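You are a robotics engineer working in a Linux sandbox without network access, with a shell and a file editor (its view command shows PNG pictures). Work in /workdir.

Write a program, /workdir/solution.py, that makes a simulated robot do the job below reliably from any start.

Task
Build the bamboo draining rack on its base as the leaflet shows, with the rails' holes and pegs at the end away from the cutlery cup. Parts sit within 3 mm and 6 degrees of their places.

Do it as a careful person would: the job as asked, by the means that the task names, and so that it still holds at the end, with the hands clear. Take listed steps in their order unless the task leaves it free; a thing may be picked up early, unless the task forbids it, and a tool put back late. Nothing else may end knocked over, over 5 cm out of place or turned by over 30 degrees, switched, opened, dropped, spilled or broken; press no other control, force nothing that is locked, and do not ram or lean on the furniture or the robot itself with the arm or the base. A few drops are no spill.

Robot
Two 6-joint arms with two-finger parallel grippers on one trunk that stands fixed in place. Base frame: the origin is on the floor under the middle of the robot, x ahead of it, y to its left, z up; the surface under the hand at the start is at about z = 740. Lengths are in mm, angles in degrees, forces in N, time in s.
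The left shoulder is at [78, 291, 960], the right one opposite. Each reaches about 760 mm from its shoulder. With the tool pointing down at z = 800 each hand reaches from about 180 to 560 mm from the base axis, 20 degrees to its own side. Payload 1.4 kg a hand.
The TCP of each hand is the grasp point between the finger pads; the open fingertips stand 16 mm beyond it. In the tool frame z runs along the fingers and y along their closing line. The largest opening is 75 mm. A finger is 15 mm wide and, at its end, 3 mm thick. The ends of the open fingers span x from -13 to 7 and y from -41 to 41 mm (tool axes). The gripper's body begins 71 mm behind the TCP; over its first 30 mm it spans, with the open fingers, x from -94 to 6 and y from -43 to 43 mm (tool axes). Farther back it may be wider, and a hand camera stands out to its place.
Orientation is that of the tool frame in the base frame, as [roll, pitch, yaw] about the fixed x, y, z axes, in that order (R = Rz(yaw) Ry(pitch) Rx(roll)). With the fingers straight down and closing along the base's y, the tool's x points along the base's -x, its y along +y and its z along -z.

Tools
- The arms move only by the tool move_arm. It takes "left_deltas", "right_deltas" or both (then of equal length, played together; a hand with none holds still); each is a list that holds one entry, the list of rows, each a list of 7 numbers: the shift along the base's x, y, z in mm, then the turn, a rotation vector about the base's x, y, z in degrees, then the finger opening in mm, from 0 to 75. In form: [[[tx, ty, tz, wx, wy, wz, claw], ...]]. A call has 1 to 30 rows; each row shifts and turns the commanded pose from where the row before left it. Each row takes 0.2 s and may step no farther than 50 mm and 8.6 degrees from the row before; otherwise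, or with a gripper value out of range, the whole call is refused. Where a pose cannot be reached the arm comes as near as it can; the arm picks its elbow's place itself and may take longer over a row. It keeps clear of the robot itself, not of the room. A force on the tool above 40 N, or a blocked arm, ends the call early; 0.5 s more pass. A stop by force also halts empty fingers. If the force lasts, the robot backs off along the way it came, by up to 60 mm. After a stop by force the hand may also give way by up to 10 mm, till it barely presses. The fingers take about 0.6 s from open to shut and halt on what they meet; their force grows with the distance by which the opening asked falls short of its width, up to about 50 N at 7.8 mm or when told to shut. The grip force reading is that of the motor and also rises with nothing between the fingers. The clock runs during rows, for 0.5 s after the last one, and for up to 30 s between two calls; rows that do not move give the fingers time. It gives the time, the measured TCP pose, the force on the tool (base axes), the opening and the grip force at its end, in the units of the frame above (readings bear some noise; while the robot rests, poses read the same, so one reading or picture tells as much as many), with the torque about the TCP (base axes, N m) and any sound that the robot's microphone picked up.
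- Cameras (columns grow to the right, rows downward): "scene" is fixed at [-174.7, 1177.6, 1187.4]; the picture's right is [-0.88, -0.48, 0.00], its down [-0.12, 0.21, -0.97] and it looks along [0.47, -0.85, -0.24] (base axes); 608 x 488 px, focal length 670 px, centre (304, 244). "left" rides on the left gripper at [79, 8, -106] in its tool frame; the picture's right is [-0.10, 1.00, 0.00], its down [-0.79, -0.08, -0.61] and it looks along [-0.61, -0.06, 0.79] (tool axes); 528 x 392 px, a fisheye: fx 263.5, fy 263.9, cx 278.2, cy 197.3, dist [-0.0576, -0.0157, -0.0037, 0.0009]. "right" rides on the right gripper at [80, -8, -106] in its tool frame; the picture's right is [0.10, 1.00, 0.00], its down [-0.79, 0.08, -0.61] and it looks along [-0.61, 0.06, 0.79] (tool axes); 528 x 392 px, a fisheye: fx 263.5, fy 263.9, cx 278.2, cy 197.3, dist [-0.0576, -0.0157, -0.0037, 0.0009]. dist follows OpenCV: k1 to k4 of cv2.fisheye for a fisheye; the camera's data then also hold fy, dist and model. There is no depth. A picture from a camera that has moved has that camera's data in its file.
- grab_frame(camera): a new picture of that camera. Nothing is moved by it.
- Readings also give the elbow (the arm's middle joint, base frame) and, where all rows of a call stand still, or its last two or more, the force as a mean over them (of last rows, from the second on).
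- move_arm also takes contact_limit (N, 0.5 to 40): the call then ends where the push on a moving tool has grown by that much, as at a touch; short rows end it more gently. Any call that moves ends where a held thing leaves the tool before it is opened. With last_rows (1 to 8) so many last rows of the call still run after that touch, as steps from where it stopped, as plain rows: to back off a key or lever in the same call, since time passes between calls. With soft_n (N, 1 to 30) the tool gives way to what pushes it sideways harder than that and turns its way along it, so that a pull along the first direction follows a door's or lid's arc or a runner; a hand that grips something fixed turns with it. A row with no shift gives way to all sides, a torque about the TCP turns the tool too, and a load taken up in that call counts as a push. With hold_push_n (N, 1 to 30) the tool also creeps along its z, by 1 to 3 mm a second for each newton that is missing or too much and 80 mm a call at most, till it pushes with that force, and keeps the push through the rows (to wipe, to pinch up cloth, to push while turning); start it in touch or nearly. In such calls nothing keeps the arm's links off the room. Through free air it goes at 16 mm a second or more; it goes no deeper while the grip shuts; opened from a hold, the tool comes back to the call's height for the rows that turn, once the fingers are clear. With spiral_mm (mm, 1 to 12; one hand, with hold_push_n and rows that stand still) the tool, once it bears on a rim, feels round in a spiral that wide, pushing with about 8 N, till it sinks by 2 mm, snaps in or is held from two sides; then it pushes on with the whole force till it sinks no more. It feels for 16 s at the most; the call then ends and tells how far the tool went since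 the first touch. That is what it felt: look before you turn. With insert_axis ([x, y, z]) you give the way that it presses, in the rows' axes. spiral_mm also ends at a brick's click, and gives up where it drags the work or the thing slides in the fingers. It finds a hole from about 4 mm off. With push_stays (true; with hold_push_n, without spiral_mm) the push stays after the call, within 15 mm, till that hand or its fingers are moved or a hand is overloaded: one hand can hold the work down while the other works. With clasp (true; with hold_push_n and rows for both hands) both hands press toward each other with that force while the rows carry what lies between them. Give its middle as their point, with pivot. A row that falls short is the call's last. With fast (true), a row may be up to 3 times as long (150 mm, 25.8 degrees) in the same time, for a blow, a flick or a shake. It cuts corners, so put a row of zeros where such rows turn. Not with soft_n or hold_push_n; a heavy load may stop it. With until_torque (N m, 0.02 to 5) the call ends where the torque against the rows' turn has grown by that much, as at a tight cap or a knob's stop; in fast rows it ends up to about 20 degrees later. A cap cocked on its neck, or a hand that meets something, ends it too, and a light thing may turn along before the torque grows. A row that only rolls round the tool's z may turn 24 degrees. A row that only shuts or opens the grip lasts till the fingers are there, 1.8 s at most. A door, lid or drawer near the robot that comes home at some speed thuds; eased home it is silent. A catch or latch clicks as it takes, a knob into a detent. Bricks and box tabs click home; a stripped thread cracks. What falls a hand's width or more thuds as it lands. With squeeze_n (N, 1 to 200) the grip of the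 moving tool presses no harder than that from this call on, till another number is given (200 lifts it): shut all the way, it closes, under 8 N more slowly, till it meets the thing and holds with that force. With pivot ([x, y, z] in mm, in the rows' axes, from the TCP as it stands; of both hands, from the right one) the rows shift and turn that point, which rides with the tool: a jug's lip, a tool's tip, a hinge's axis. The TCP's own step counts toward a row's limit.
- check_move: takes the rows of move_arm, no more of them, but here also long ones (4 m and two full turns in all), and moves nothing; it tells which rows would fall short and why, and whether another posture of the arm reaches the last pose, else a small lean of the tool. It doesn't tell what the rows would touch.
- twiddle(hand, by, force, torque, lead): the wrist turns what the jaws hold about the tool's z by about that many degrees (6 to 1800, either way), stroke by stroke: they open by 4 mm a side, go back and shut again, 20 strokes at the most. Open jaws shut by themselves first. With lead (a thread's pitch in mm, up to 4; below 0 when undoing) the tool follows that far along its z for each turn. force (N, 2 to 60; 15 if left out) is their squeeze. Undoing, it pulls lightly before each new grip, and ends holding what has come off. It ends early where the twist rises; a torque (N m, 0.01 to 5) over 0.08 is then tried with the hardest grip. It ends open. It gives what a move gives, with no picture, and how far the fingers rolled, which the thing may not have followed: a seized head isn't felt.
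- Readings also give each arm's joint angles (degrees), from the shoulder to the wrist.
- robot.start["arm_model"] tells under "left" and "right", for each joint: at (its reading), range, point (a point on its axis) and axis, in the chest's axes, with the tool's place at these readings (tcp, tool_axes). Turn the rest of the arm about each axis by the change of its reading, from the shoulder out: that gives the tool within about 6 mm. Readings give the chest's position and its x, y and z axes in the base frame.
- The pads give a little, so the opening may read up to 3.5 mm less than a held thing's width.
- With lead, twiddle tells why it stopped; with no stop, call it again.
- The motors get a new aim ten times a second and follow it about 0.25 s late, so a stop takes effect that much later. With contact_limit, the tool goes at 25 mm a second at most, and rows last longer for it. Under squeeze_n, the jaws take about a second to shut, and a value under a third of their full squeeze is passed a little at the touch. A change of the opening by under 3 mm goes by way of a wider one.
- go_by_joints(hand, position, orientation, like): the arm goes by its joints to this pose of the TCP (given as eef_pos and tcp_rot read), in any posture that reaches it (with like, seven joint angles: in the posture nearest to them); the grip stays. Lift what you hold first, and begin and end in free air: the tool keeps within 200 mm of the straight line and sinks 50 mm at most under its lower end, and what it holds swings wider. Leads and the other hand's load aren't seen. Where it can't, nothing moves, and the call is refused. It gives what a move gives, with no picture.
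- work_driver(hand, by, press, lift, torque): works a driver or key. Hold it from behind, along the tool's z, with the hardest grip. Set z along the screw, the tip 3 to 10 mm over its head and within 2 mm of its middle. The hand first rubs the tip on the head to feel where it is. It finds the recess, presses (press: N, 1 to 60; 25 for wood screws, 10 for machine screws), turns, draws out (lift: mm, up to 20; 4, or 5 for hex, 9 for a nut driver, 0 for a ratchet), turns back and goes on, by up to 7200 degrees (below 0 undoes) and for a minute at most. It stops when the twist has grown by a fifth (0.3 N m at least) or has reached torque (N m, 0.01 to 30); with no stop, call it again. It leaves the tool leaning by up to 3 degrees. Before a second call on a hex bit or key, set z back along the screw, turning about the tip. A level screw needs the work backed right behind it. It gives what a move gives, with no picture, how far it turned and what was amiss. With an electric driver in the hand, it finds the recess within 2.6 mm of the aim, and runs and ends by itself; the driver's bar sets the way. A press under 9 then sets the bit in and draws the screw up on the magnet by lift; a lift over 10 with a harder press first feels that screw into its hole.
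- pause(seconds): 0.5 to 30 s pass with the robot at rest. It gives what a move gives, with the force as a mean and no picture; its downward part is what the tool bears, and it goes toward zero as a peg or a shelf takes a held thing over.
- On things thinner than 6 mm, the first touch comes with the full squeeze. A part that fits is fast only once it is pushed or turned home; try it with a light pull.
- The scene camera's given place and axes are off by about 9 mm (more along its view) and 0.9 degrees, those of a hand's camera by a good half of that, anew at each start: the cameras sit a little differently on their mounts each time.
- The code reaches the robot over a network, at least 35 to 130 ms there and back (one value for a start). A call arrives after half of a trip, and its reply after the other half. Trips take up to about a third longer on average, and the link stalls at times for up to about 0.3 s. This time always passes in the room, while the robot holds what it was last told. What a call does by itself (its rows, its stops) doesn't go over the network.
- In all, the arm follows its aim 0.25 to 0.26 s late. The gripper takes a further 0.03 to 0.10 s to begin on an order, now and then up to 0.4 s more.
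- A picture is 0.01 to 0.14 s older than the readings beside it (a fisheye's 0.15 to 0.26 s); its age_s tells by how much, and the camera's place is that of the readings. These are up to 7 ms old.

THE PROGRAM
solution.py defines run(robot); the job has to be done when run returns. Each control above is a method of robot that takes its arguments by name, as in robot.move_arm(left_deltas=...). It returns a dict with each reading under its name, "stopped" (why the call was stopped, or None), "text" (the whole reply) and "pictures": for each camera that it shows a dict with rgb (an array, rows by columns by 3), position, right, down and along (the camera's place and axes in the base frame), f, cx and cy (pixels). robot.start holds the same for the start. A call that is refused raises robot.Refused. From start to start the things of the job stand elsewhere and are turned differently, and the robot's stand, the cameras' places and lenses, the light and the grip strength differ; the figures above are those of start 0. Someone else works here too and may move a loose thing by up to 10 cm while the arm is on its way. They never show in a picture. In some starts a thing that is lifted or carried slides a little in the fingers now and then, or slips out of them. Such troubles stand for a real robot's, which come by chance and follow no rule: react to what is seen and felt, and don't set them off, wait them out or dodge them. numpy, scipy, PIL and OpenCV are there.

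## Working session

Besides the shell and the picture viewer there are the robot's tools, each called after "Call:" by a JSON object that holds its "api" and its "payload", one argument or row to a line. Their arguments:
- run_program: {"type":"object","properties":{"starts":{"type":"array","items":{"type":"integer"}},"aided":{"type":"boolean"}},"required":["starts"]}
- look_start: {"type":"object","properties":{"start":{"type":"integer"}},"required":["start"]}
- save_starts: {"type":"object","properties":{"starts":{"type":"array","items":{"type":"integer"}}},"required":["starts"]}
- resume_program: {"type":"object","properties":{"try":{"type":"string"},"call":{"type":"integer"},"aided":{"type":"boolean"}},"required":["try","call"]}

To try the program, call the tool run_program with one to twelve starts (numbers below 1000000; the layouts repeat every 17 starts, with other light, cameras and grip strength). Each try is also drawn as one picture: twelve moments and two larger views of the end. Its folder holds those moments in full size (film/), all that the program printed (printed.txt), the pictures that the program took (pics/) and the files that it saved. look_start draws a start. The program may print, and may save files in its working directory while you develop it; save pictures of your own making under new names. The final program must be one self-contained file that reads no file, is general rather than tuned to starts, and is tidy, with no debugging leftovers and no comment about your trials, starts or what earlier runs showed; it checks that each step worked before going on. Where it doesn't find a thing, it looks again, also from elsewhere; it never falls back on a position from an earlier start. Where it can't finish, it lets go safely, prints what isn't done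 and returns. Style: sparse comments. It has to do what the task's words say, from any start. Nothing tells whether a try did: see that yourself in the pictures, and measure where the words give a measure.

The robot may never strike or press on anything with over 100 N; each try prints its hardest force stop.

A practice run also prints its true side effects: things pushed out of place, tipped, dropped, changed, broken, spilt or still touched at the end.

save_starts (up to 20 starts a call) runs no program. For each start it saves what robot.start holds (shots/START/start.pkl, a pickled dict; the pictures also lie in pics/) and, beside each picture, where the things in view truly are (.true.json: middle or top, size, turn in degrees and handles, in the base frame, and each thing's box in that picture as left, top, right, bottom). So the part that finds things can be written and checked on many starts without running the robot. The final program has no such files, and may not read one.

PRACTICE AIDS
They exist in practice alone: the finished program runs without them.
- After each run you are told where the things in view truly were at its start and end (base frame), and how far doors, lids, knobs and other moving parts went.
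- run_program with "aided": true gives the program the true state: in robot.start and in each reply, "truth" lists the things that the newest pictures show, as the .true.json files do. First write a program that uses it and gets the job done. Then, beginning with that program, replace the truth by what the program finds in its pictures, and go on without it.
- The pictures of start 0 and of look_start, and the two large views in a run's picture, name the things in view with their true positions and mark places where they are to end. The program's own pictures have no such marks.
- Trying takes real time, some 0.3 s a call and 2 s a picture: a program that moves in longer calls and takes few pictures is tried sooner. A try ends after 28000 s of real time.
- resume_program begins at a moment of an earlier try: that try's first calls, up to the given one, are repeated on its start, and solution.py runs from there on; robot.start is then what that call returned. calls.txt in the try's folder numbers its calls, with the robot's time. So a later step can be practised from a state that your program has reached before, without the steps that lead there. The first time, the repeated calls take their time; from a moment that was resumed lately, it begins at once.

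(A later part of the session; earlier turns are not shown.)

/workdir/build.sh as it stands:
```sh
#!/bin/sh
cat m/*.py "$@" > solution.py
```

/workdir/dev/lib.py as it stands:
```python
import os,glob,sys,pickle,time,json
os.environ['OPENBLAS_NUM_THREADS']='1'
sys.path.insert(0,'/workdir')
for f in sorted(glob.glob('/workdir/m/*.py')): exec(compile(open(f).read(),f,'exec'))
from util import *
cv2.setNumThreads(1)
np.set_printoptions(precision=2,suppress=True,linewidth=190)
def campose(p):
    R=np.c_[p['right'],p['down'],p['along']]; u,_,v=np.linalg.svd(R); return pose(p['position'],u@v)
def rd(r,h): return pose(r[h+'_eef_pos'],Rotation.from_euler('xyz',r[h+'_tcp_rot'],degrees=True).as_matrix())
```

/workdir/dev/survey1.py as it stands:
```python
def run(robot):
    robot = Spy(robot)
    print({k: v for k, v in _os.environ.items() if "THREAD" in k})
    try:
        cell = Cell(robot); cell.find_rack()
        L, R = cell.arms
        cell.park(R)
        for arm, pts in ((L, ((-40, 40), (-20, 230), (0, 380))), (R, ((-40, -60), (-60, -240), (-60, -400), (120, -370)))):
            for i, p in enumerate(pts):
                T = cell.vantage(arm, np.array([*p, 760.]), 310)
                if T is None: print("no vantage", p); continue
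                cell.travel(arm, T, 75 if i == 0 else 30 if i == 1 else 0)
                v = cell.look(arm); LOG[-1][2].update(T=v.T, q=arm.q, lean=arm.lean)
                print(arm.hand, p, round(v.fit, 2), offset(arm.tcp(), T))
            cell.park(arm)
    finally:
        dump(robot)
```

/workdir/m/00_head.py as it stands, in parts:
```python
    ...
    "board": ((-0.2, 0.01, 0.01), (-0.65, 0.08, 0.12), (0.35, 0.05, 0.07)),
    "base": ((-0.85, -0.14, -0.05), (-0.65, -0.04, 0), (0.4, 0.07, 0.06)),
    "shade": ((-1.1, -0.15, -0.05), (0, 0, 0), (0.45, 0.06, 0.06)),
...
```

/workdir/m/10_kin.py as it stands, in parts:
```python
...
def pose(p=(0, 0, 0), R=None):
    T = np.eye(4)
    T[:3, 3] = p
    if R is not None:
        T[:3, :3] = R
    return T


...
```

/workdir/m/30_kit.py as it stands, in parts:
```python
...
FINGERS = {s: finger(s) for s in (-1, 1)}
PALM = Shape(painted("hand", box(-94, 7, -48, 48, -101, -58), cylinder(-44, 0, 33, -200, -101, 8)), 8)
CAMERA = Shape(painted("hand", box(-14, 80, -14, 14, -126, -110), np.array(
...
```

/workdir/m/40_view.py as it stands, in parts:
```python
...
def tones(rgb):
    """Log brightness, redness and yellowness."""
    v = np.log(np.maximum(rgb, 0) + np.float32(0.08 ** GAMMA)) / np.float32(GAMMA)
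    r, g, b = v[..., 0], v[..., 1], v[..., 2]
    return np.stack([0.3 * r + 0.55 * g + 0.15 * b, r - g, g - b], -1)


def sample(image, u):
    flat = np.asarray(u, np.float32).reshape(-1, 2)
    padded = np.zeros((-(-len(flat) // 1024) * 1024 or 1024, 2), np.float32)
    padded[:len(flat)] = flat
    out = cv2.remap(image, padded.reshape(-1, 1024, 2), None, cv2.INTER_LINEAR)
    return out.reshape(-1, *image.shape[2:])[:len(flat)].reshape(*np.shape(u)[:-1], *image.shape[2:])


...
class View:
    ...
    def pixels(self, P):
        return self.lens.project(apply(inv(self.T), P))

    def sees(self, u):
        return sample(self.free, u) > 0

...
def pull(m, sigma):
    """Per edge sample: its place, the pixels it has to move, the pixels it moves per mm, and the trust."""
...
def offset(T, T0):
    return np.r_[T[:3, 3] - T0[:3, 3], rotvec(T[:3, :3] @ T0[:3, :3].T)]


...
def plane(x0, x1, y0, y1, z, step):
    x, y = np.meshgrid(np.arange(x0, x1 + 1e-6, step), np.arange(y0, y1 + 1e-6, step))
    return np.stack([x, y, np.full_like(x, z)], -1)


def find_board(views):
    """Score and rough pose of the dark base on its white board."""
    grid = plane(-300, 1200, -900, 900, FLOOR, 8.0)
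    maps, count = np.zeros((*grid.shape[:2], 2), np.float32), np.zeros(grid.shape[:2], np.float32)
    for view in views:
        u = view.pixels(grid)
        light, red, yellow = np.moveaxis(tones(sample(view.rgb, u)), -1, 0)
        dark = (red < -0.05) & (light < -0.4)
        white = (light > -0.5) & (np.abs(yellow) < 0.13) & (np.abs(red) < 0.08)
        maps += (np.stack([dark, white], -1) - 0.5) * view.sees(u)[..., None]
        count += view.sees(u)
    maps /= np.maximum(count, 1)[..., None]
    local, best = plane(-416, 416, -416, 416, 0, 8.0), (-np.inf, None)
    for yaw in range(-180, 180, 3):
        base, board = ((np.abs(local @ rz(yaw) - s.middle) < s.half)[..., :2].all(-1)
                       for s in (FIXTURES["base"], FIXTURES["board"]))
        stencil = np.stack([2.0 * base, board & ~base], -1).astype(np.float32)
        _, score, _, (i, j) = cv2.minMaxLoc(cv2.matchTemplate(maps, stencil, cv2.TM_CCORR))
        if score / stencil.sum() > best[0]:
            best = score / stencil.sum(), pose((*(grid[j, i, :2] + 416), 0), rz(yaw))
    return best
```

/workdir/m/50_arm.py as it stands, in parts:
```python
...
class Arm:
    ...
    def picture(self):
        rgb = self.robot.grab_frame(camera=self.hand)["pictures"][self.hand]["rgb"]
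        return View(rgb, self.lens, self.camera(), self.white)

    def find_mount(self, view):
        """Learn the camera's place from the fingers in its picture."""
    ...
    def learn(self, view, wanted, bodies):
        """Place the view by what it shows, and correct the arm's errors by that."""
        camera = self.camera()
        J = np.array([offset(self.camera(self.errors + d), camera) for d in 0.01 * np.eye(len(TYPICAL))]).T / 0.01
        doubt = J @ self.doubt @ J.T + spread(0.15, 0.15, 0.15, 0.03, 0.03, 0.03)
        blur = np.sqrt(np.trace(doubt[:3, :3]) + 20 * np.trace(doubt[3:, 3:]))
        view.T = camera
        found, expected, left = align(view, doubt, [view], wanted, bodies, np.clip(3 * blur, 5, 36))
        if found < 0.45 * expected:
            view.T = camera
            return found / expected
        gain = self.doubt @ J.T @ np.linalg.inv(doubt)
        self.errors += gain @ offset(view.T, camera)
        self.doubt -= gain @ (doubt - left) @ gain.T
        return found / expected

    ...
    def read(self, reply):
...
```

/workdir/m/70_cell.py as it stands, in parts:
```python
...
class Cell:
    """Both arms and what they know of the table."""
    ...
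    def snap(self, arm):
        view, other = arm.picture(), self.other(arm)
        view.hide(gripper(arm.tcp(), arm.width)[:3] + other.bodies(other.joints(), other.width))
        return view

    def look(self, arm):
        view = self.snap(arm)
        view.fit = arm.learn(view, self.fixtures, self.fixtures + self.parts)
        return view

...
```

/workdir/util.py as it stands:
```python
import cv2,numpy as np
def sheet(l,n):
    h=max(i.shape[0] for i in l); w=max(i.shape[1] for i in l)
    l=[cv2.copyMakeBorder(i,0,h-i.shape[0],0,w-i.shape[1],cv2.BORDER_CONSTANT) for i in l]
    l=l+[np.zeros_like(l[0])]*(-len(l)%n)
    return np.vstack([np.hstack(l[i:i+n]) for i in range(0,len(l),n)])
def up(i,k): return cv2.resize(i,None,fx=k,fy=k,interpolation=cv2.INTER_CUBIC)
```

View /workdir/v/a.png

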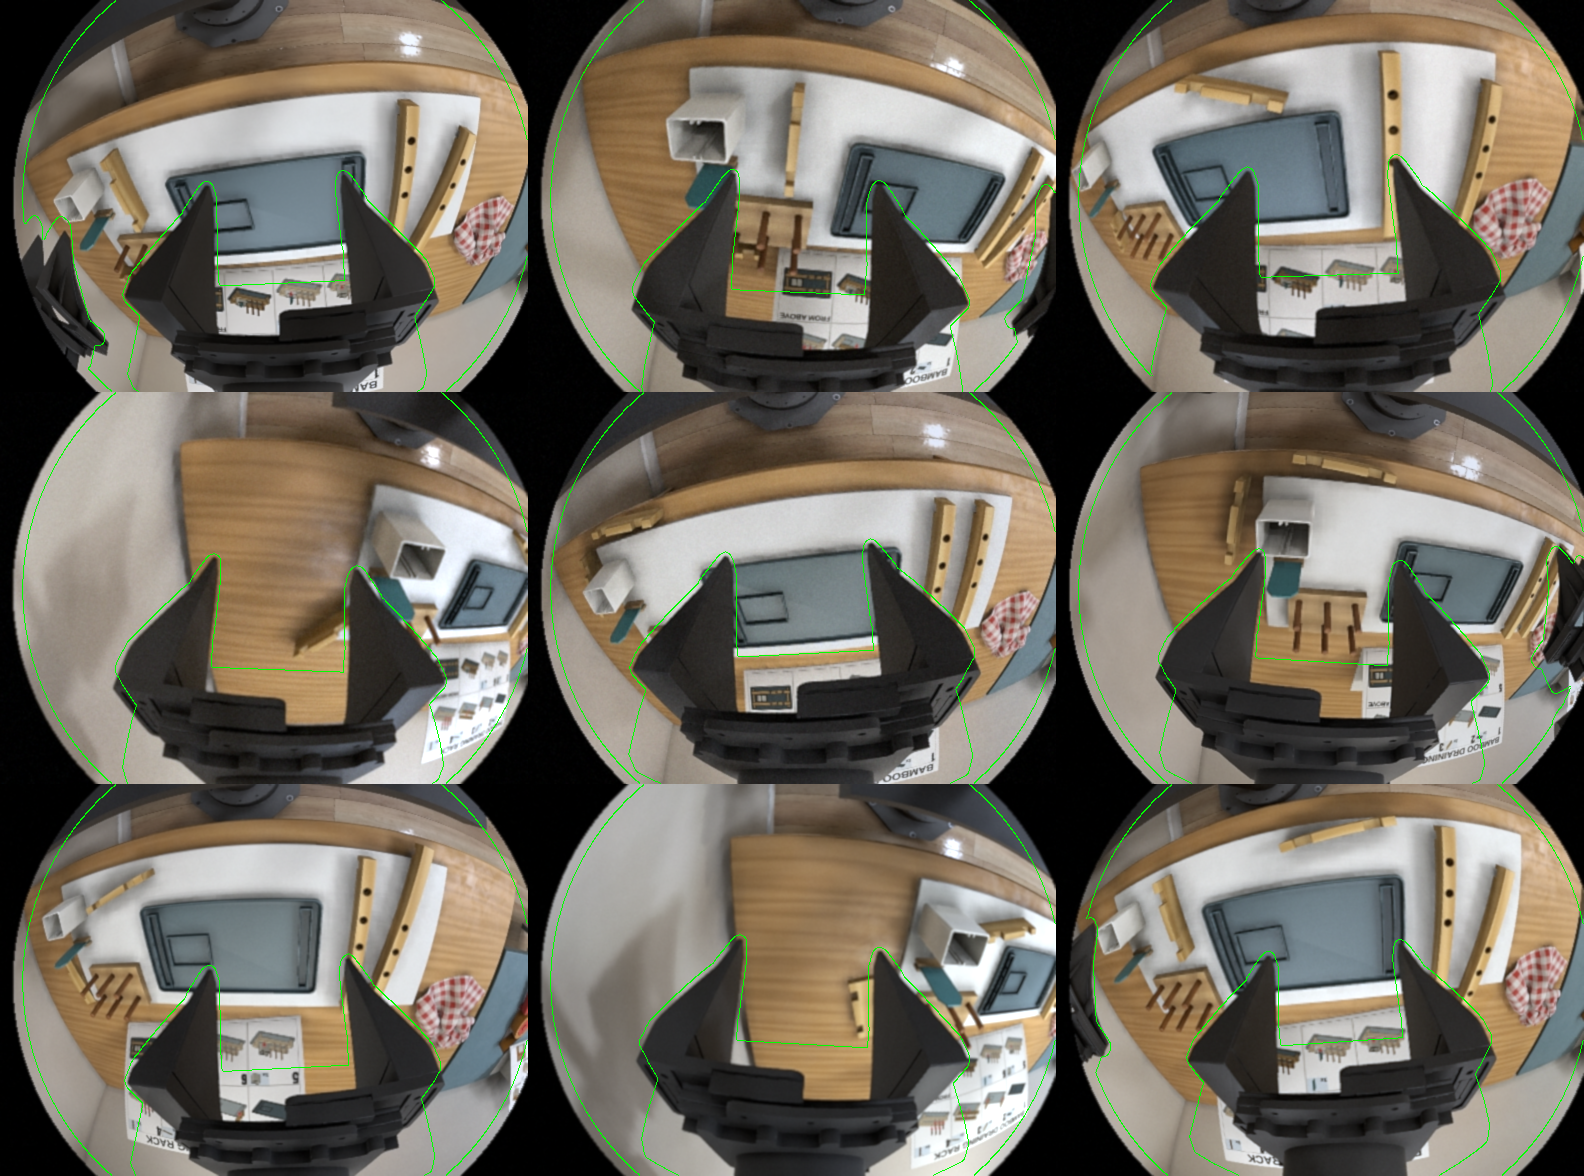

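```bash
cd /workdir && cat >> dev/lib.py <<'E'
KIND={'bamboo end piece':'end piece','drilled bamboo rail':'rail','brown peg':'peg','cutlery cup':'cup','cup divider':'divider'}
def truth0(s):
    d={}
    for f in glob.glob(f'/workdir/shots/{s%17}/pics/*.true.json'):
        j=json.load(open(f)); j=j if isinstance(j,list) else j.get('things',j)
        for t in j: d[(t['name'],tuple(t.get('centre',t.get('middle',[0]))))]=t
    return list(d.values())
def origin(s): return np.array([*[t for t in truth0(s) if t['name']=='rack base'][0]['centre'][:2],0.])
class Fake:
    def __init__(s,st): s.start=st
    def grab_frame(s,camera): return s.start
def img(v): return np.clip(v.rgb[...,::-1]**(1/GAMMA)*210,0,255).astype(np.uint8)
def show(v,m,k=2):
    im=up(img(v),k).copy()
    P,r,g,w=pull(m,1)
    for u,a in zip((v.pixels(P)+.5)*k-.5,w): cv2.circle(im,(int(round(u[0]*16)),int(round(u[1]*16))),14,(0,255,0) if a>.5 else (0,0,255),-1,cv2.LINE_AA,4)
    return im
E
cat > t6.py <<'E'
exec(open('dev/lib.py').read())
for s in range(17):
    st=pickle.load(open(f'shots/{s}/start.pkl','rb')); t=time.time()
    c=Cell(Fake(st))
    for a in c.arms: a.find_mount(a.picture()); a.frame=pose(-origin(s))
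    for a in c.arms:
        v=c.look(a); o=[]
        for g in (plane(-60,60,-10,90,756,5),plane(-150,-110,-150,150,752,5),plane(-200,-180,-300,300,740,5)):
            u=v.pixels(g); o.append(np.median(tones(sample(v.rgb,u))[v.sees(u)],0))
        print(s,a.hand,round(v.fit,2),a.white,*o)
E
python t6.py
```

```text
0 left 0.58 [221. 215. 197.] [-0.46 -0.14 -0.07] [ 0.01 -0.01 -0.01] [-0.5   0.24  0.38]
0 right 0.47 [208. 197. 176.] [-0.56 -0.17 -0.06] [ 0.07 -0.01 -0.  ] [-0.35  0.19  0.28]
1 left 0.59 [200.5 193.  174. ] [-0.55 -0.15 -0.09] [-0.05  0.01  0.  ] [-0.65  0.27  0.41]
1 right 0.41 [185. 169. 144.] [-0.48 -0.16 -0.09] [ 0.01 -0.02 -0.03] [-0.45  0.16  0.18]
2 left 0.53 [232. 228. 213.] [-0.47 -0.09 -0.02] [ 0.01 -0.    0.  ] [-0.46  0.22  0.38]
2 right 0.42 [234. 229. 216.] [-0.62 -0.14 -0.05] [ 0.02 -0.   -0.01] [-0.38  0.19  0.27]
3 left 0.6 [203. 198. 185.] [-0.47 -0.1  -0.03] [ 0.01 -0.   -0.  ] [-0.66  0.25  0.39]
3 right 0.42 [188. 173. 159.] [-0.33 -0.16 -0.08] [-0.41 -0.09 -0.04] [ 0.09 -0.03 -0.02]
4 left 0.6 [185. 166. 145.] [-0.46 -0.13 -0.06] [-0.01 -0.01  0.  ] [-0.68  0.26  0.43]
4 right 0.46 [195. 172. 149.] [-0.5  -0.16 -0.07] [ 0.07 -0.01 -0.  ] [-0.49  0.19  0.25]
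5 left 0.62 [197. 188. 172.] [-0.57 -0.16 -0.07] [-0.05 -0.   -0.  ] [-0.81  0.28  0.46]
5 right 0.54 [212. 207. 192.] [-0.47 -0.13 -0.06] [ 0.02 -0.   -0.  ] [-0.55  0.21  0.28]
6 left 0.57 [209. 201. 178.] [-0.47 -0.11 -0.06] [ 0.02 -0.   -0.  ] [-0.66  0.25  0.39]
6 right 0.46 [168. 161. 138.] [-0.46 -0.18 -0.1 ] [ 0.23 -0.03 -0.04] [-0.34  0.19  0.23]
7 left 0.56 [194. 182. 159.] [-0.49 -0.11 -0.06] [-0.02 -0.    0.  ] [-0.74  0.29  0.47]
7 right 0.55 [245. 234. 208.] [-0.48 -0.12 -0.06] [ 0.04 -0.01 -0.02] [-0.46  0.21  0.3 ]
8 left 0.58 [232. 216. 193.] [-0.43 -0.12 -0.06] [ 0.04 -0.01 -0.01] [-0.44  0.22  0.37]
8 right 0.44 [165. 150. 129.] [-0.3  -0.17 -0.11] [ 0.18 -0.03 -0.05] [-0.18  0.11  0.15]
9 left 0.57 [187. 186. 177.] [-0.46 -0.11 -0.03] [-0.02 -0.    0.  ] [-0.58  0.24  0.39]
9 right 0.51 [173. 167. 154.] [-0.46 -0.18 -0.09] [ 0.12 -0.03 -0.02] [-0.29  0.13  0.16]
10 left 0.6 [238. 246. 232.] [-0.43 -0.11 -0.06] [ 0.  0. -0.] [-0.52  0.26  0.42]
10 right 0.51 [253. 238. 212.] [-0.49 -0.1  -0.04] [ 0.02 -0.02 -0.01] [-0.35  0.2   0.26]
11 left 0.62 [234. 211. 189.] [-0.46 -0.1  -0.05] [-0.01  0.    0.  ] [-0.66  0.25  0.39]
11 right 0.44 [191. 175. 155.] [-0.5  -0.16 -0.08] [ 0.13 -0.03 -0.02] [-0.59  0.19  0.26]
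12 left 0.54 [201. 189. 169.] [-0.5  -0.11 -0.06] [ 0.02 -0.   -0.  ] [-0.49  0.24  0.39]
12 right 0.46 [172. 158. 135.] [-0.44 -0.17 -0.11] [ 0.24 -0.04 -0.05] [-0.16  0.15  0.2 ]
13 left 0.54 [226. 215. 194.] [-0.47 -0.1  -0.04] [-0.  0.  0.] [-0.63  0.26  0.39]
13 right 0.43 [216. 199. 170.] [-0.49 -0.15 -0.1 ] [-0.59 -0.16 -0.1 ] [-0.02 -0.02 -0.04]
14 left 0.56 [211. 193. 169.] [-0.47 -0.15 -0.07] [ 0.   -0.01  0.  ] [-0.66  0.27  0.42]
14 right 0.44 [179. 154. 128.] [-0.25 -0.14 -0.09] [-0.08  0.   -0.01] [-0.81  0.06  0.06]
15 left 0.56 [182. 175. 164.] [-0.47 -0.1  -0.03] [ 0.02 -0.    0.  ] [-0.56  0.25  0.38]
15 right 0.48 [154. 146. 134.] [-0.31 -0.16 -0.1 ] [ 0.27 -0.04 -0.04] [-0.17  0.13  0.12]
16 left 0.62 [188. 177. 160.] [-0.5  -0.12 -0.06] [ 0.01 -0.01  0.  ] [-0.56  0.24  0.42]
16 right 0.48 [166. 151. 130.] [-0.44 -0.18 -0.1 ] [ 0.24 -0.04 -0.05] [-0.26  0.16  0.22]
```

```bash
cd /workdir && python - <<'E'
s=open('m/40_view.py').read()
s=s.replace("dark = (red < -0.05) & (light < -0.4)","dark = (red < -0.055) & (light < -0.15)").replace("white = (light > -0.5) & (np.abs(yellow) < 0.13) & (np.abs(red) < 0.08)","white = (light > -0.35) & (np.abs(yellow) < 0.1) & ~dark")
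s=s.replace("range(-180, 180, 3)","range(-60, 61, 3)").replace("plane(-300, 1200, -900, 900","plane(-200, 1100, -860, 860")
open('m/40_view.py','w').write(s)
s=open('m/00_head.py').read()
s=s.replace('"base": ((-0.85, -0.14, -0.05), (-0.65, -0.04, 0)','"base": ((-0.7, -0.13, -0.05), (-0.75, -0.04, 0)')
open('m/00_head.py','w').write(s)
s=open('m/50_arm.py').read()
s=s.replace("found < 0.45 * expected","found < 0.35 * expected")
open('m/50_arm.py','w').write(s)
s=open('m/30_kit.py').read()
s=s.replace("box(-94, 7, -48, 48, -101, -58)","box(-94, 7, -48, 48, -101, -69), box(-94, -5, -48, 48, -69, -60),\n                     ").replace("                     , cyl","                     cyl")
open('m/30_kit.py','w').write(s)
E
grep -n -A2 ^PALM m/30_kit.py
cat > t6.py <<'E'
exec(open('dev/lib.py').read())
for s in range(17):
    st=pickle.load(open(f'shots/{s}/start.pkl','rb')); t=time.time()
    c=Cell(Fake(st))
    for a in c.arms: a.find_mount(a.picture())
    sc,T=find_board([c.snap(a) for a in c.arms]); print(s,round(sc,2),offset(T,pose(origin(s))))
E
python t6.py; ./build.sh dev/hooks.py dev/survey1.py
```

```text
63:PALM = Shape(painted("hand", box(-94, 7, -48, 48, -101, -69), box(-94, -5, -48, 48, -69, -60),
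64-                     cylinder(-44, 0, 33, -200, -101, 8)), 8)
65-CAMERA = Shape(painted("hand", box(-14, 80, -14, 14, -126, -110), np.array(
0 0.18 [6. 9. 0. 0. 0. 3.]
1 0.17 [-8.  5.  0.  0.  0. -3.]
2 0.2 [ 6. -3.  0.  0.  0.  3.]
3 0.1 [  0. -13.   0.   0.   0.  -6.]
4 0.18 [16. -1.  0.  0.  0. -3.]
5 0.15 [ 2.  9.  0.  0.  0. -3.]
6 0.15 [0. 7. 0. 0. 0. 3.]
7 0.2 [ 2. 11.  0.  0.  0. -3.]
8 0.14 [30.  3.  0.  0.  0.  3.]
9 0.14 [-10. -21.   0.   0.   0.  -6.]
10 0.22 [ 8. -7.  0.  0.  0.  3.]
11 0.26 [ 8. 11.  0.  0.  0.  3.]
12 0.13 [ -2. -19.   0.   0.   0.   0.]
13 0.1 [-40.  -3.   0.   0.   0.  -9.]
14 0.13 [10.  1.  0.  0.  0.  6.]
15 0.13 [ 0. 11.  0.  0.  0.  3.]
16 0.14 [-18.  13.   0.   0.   0.  -3.]
```

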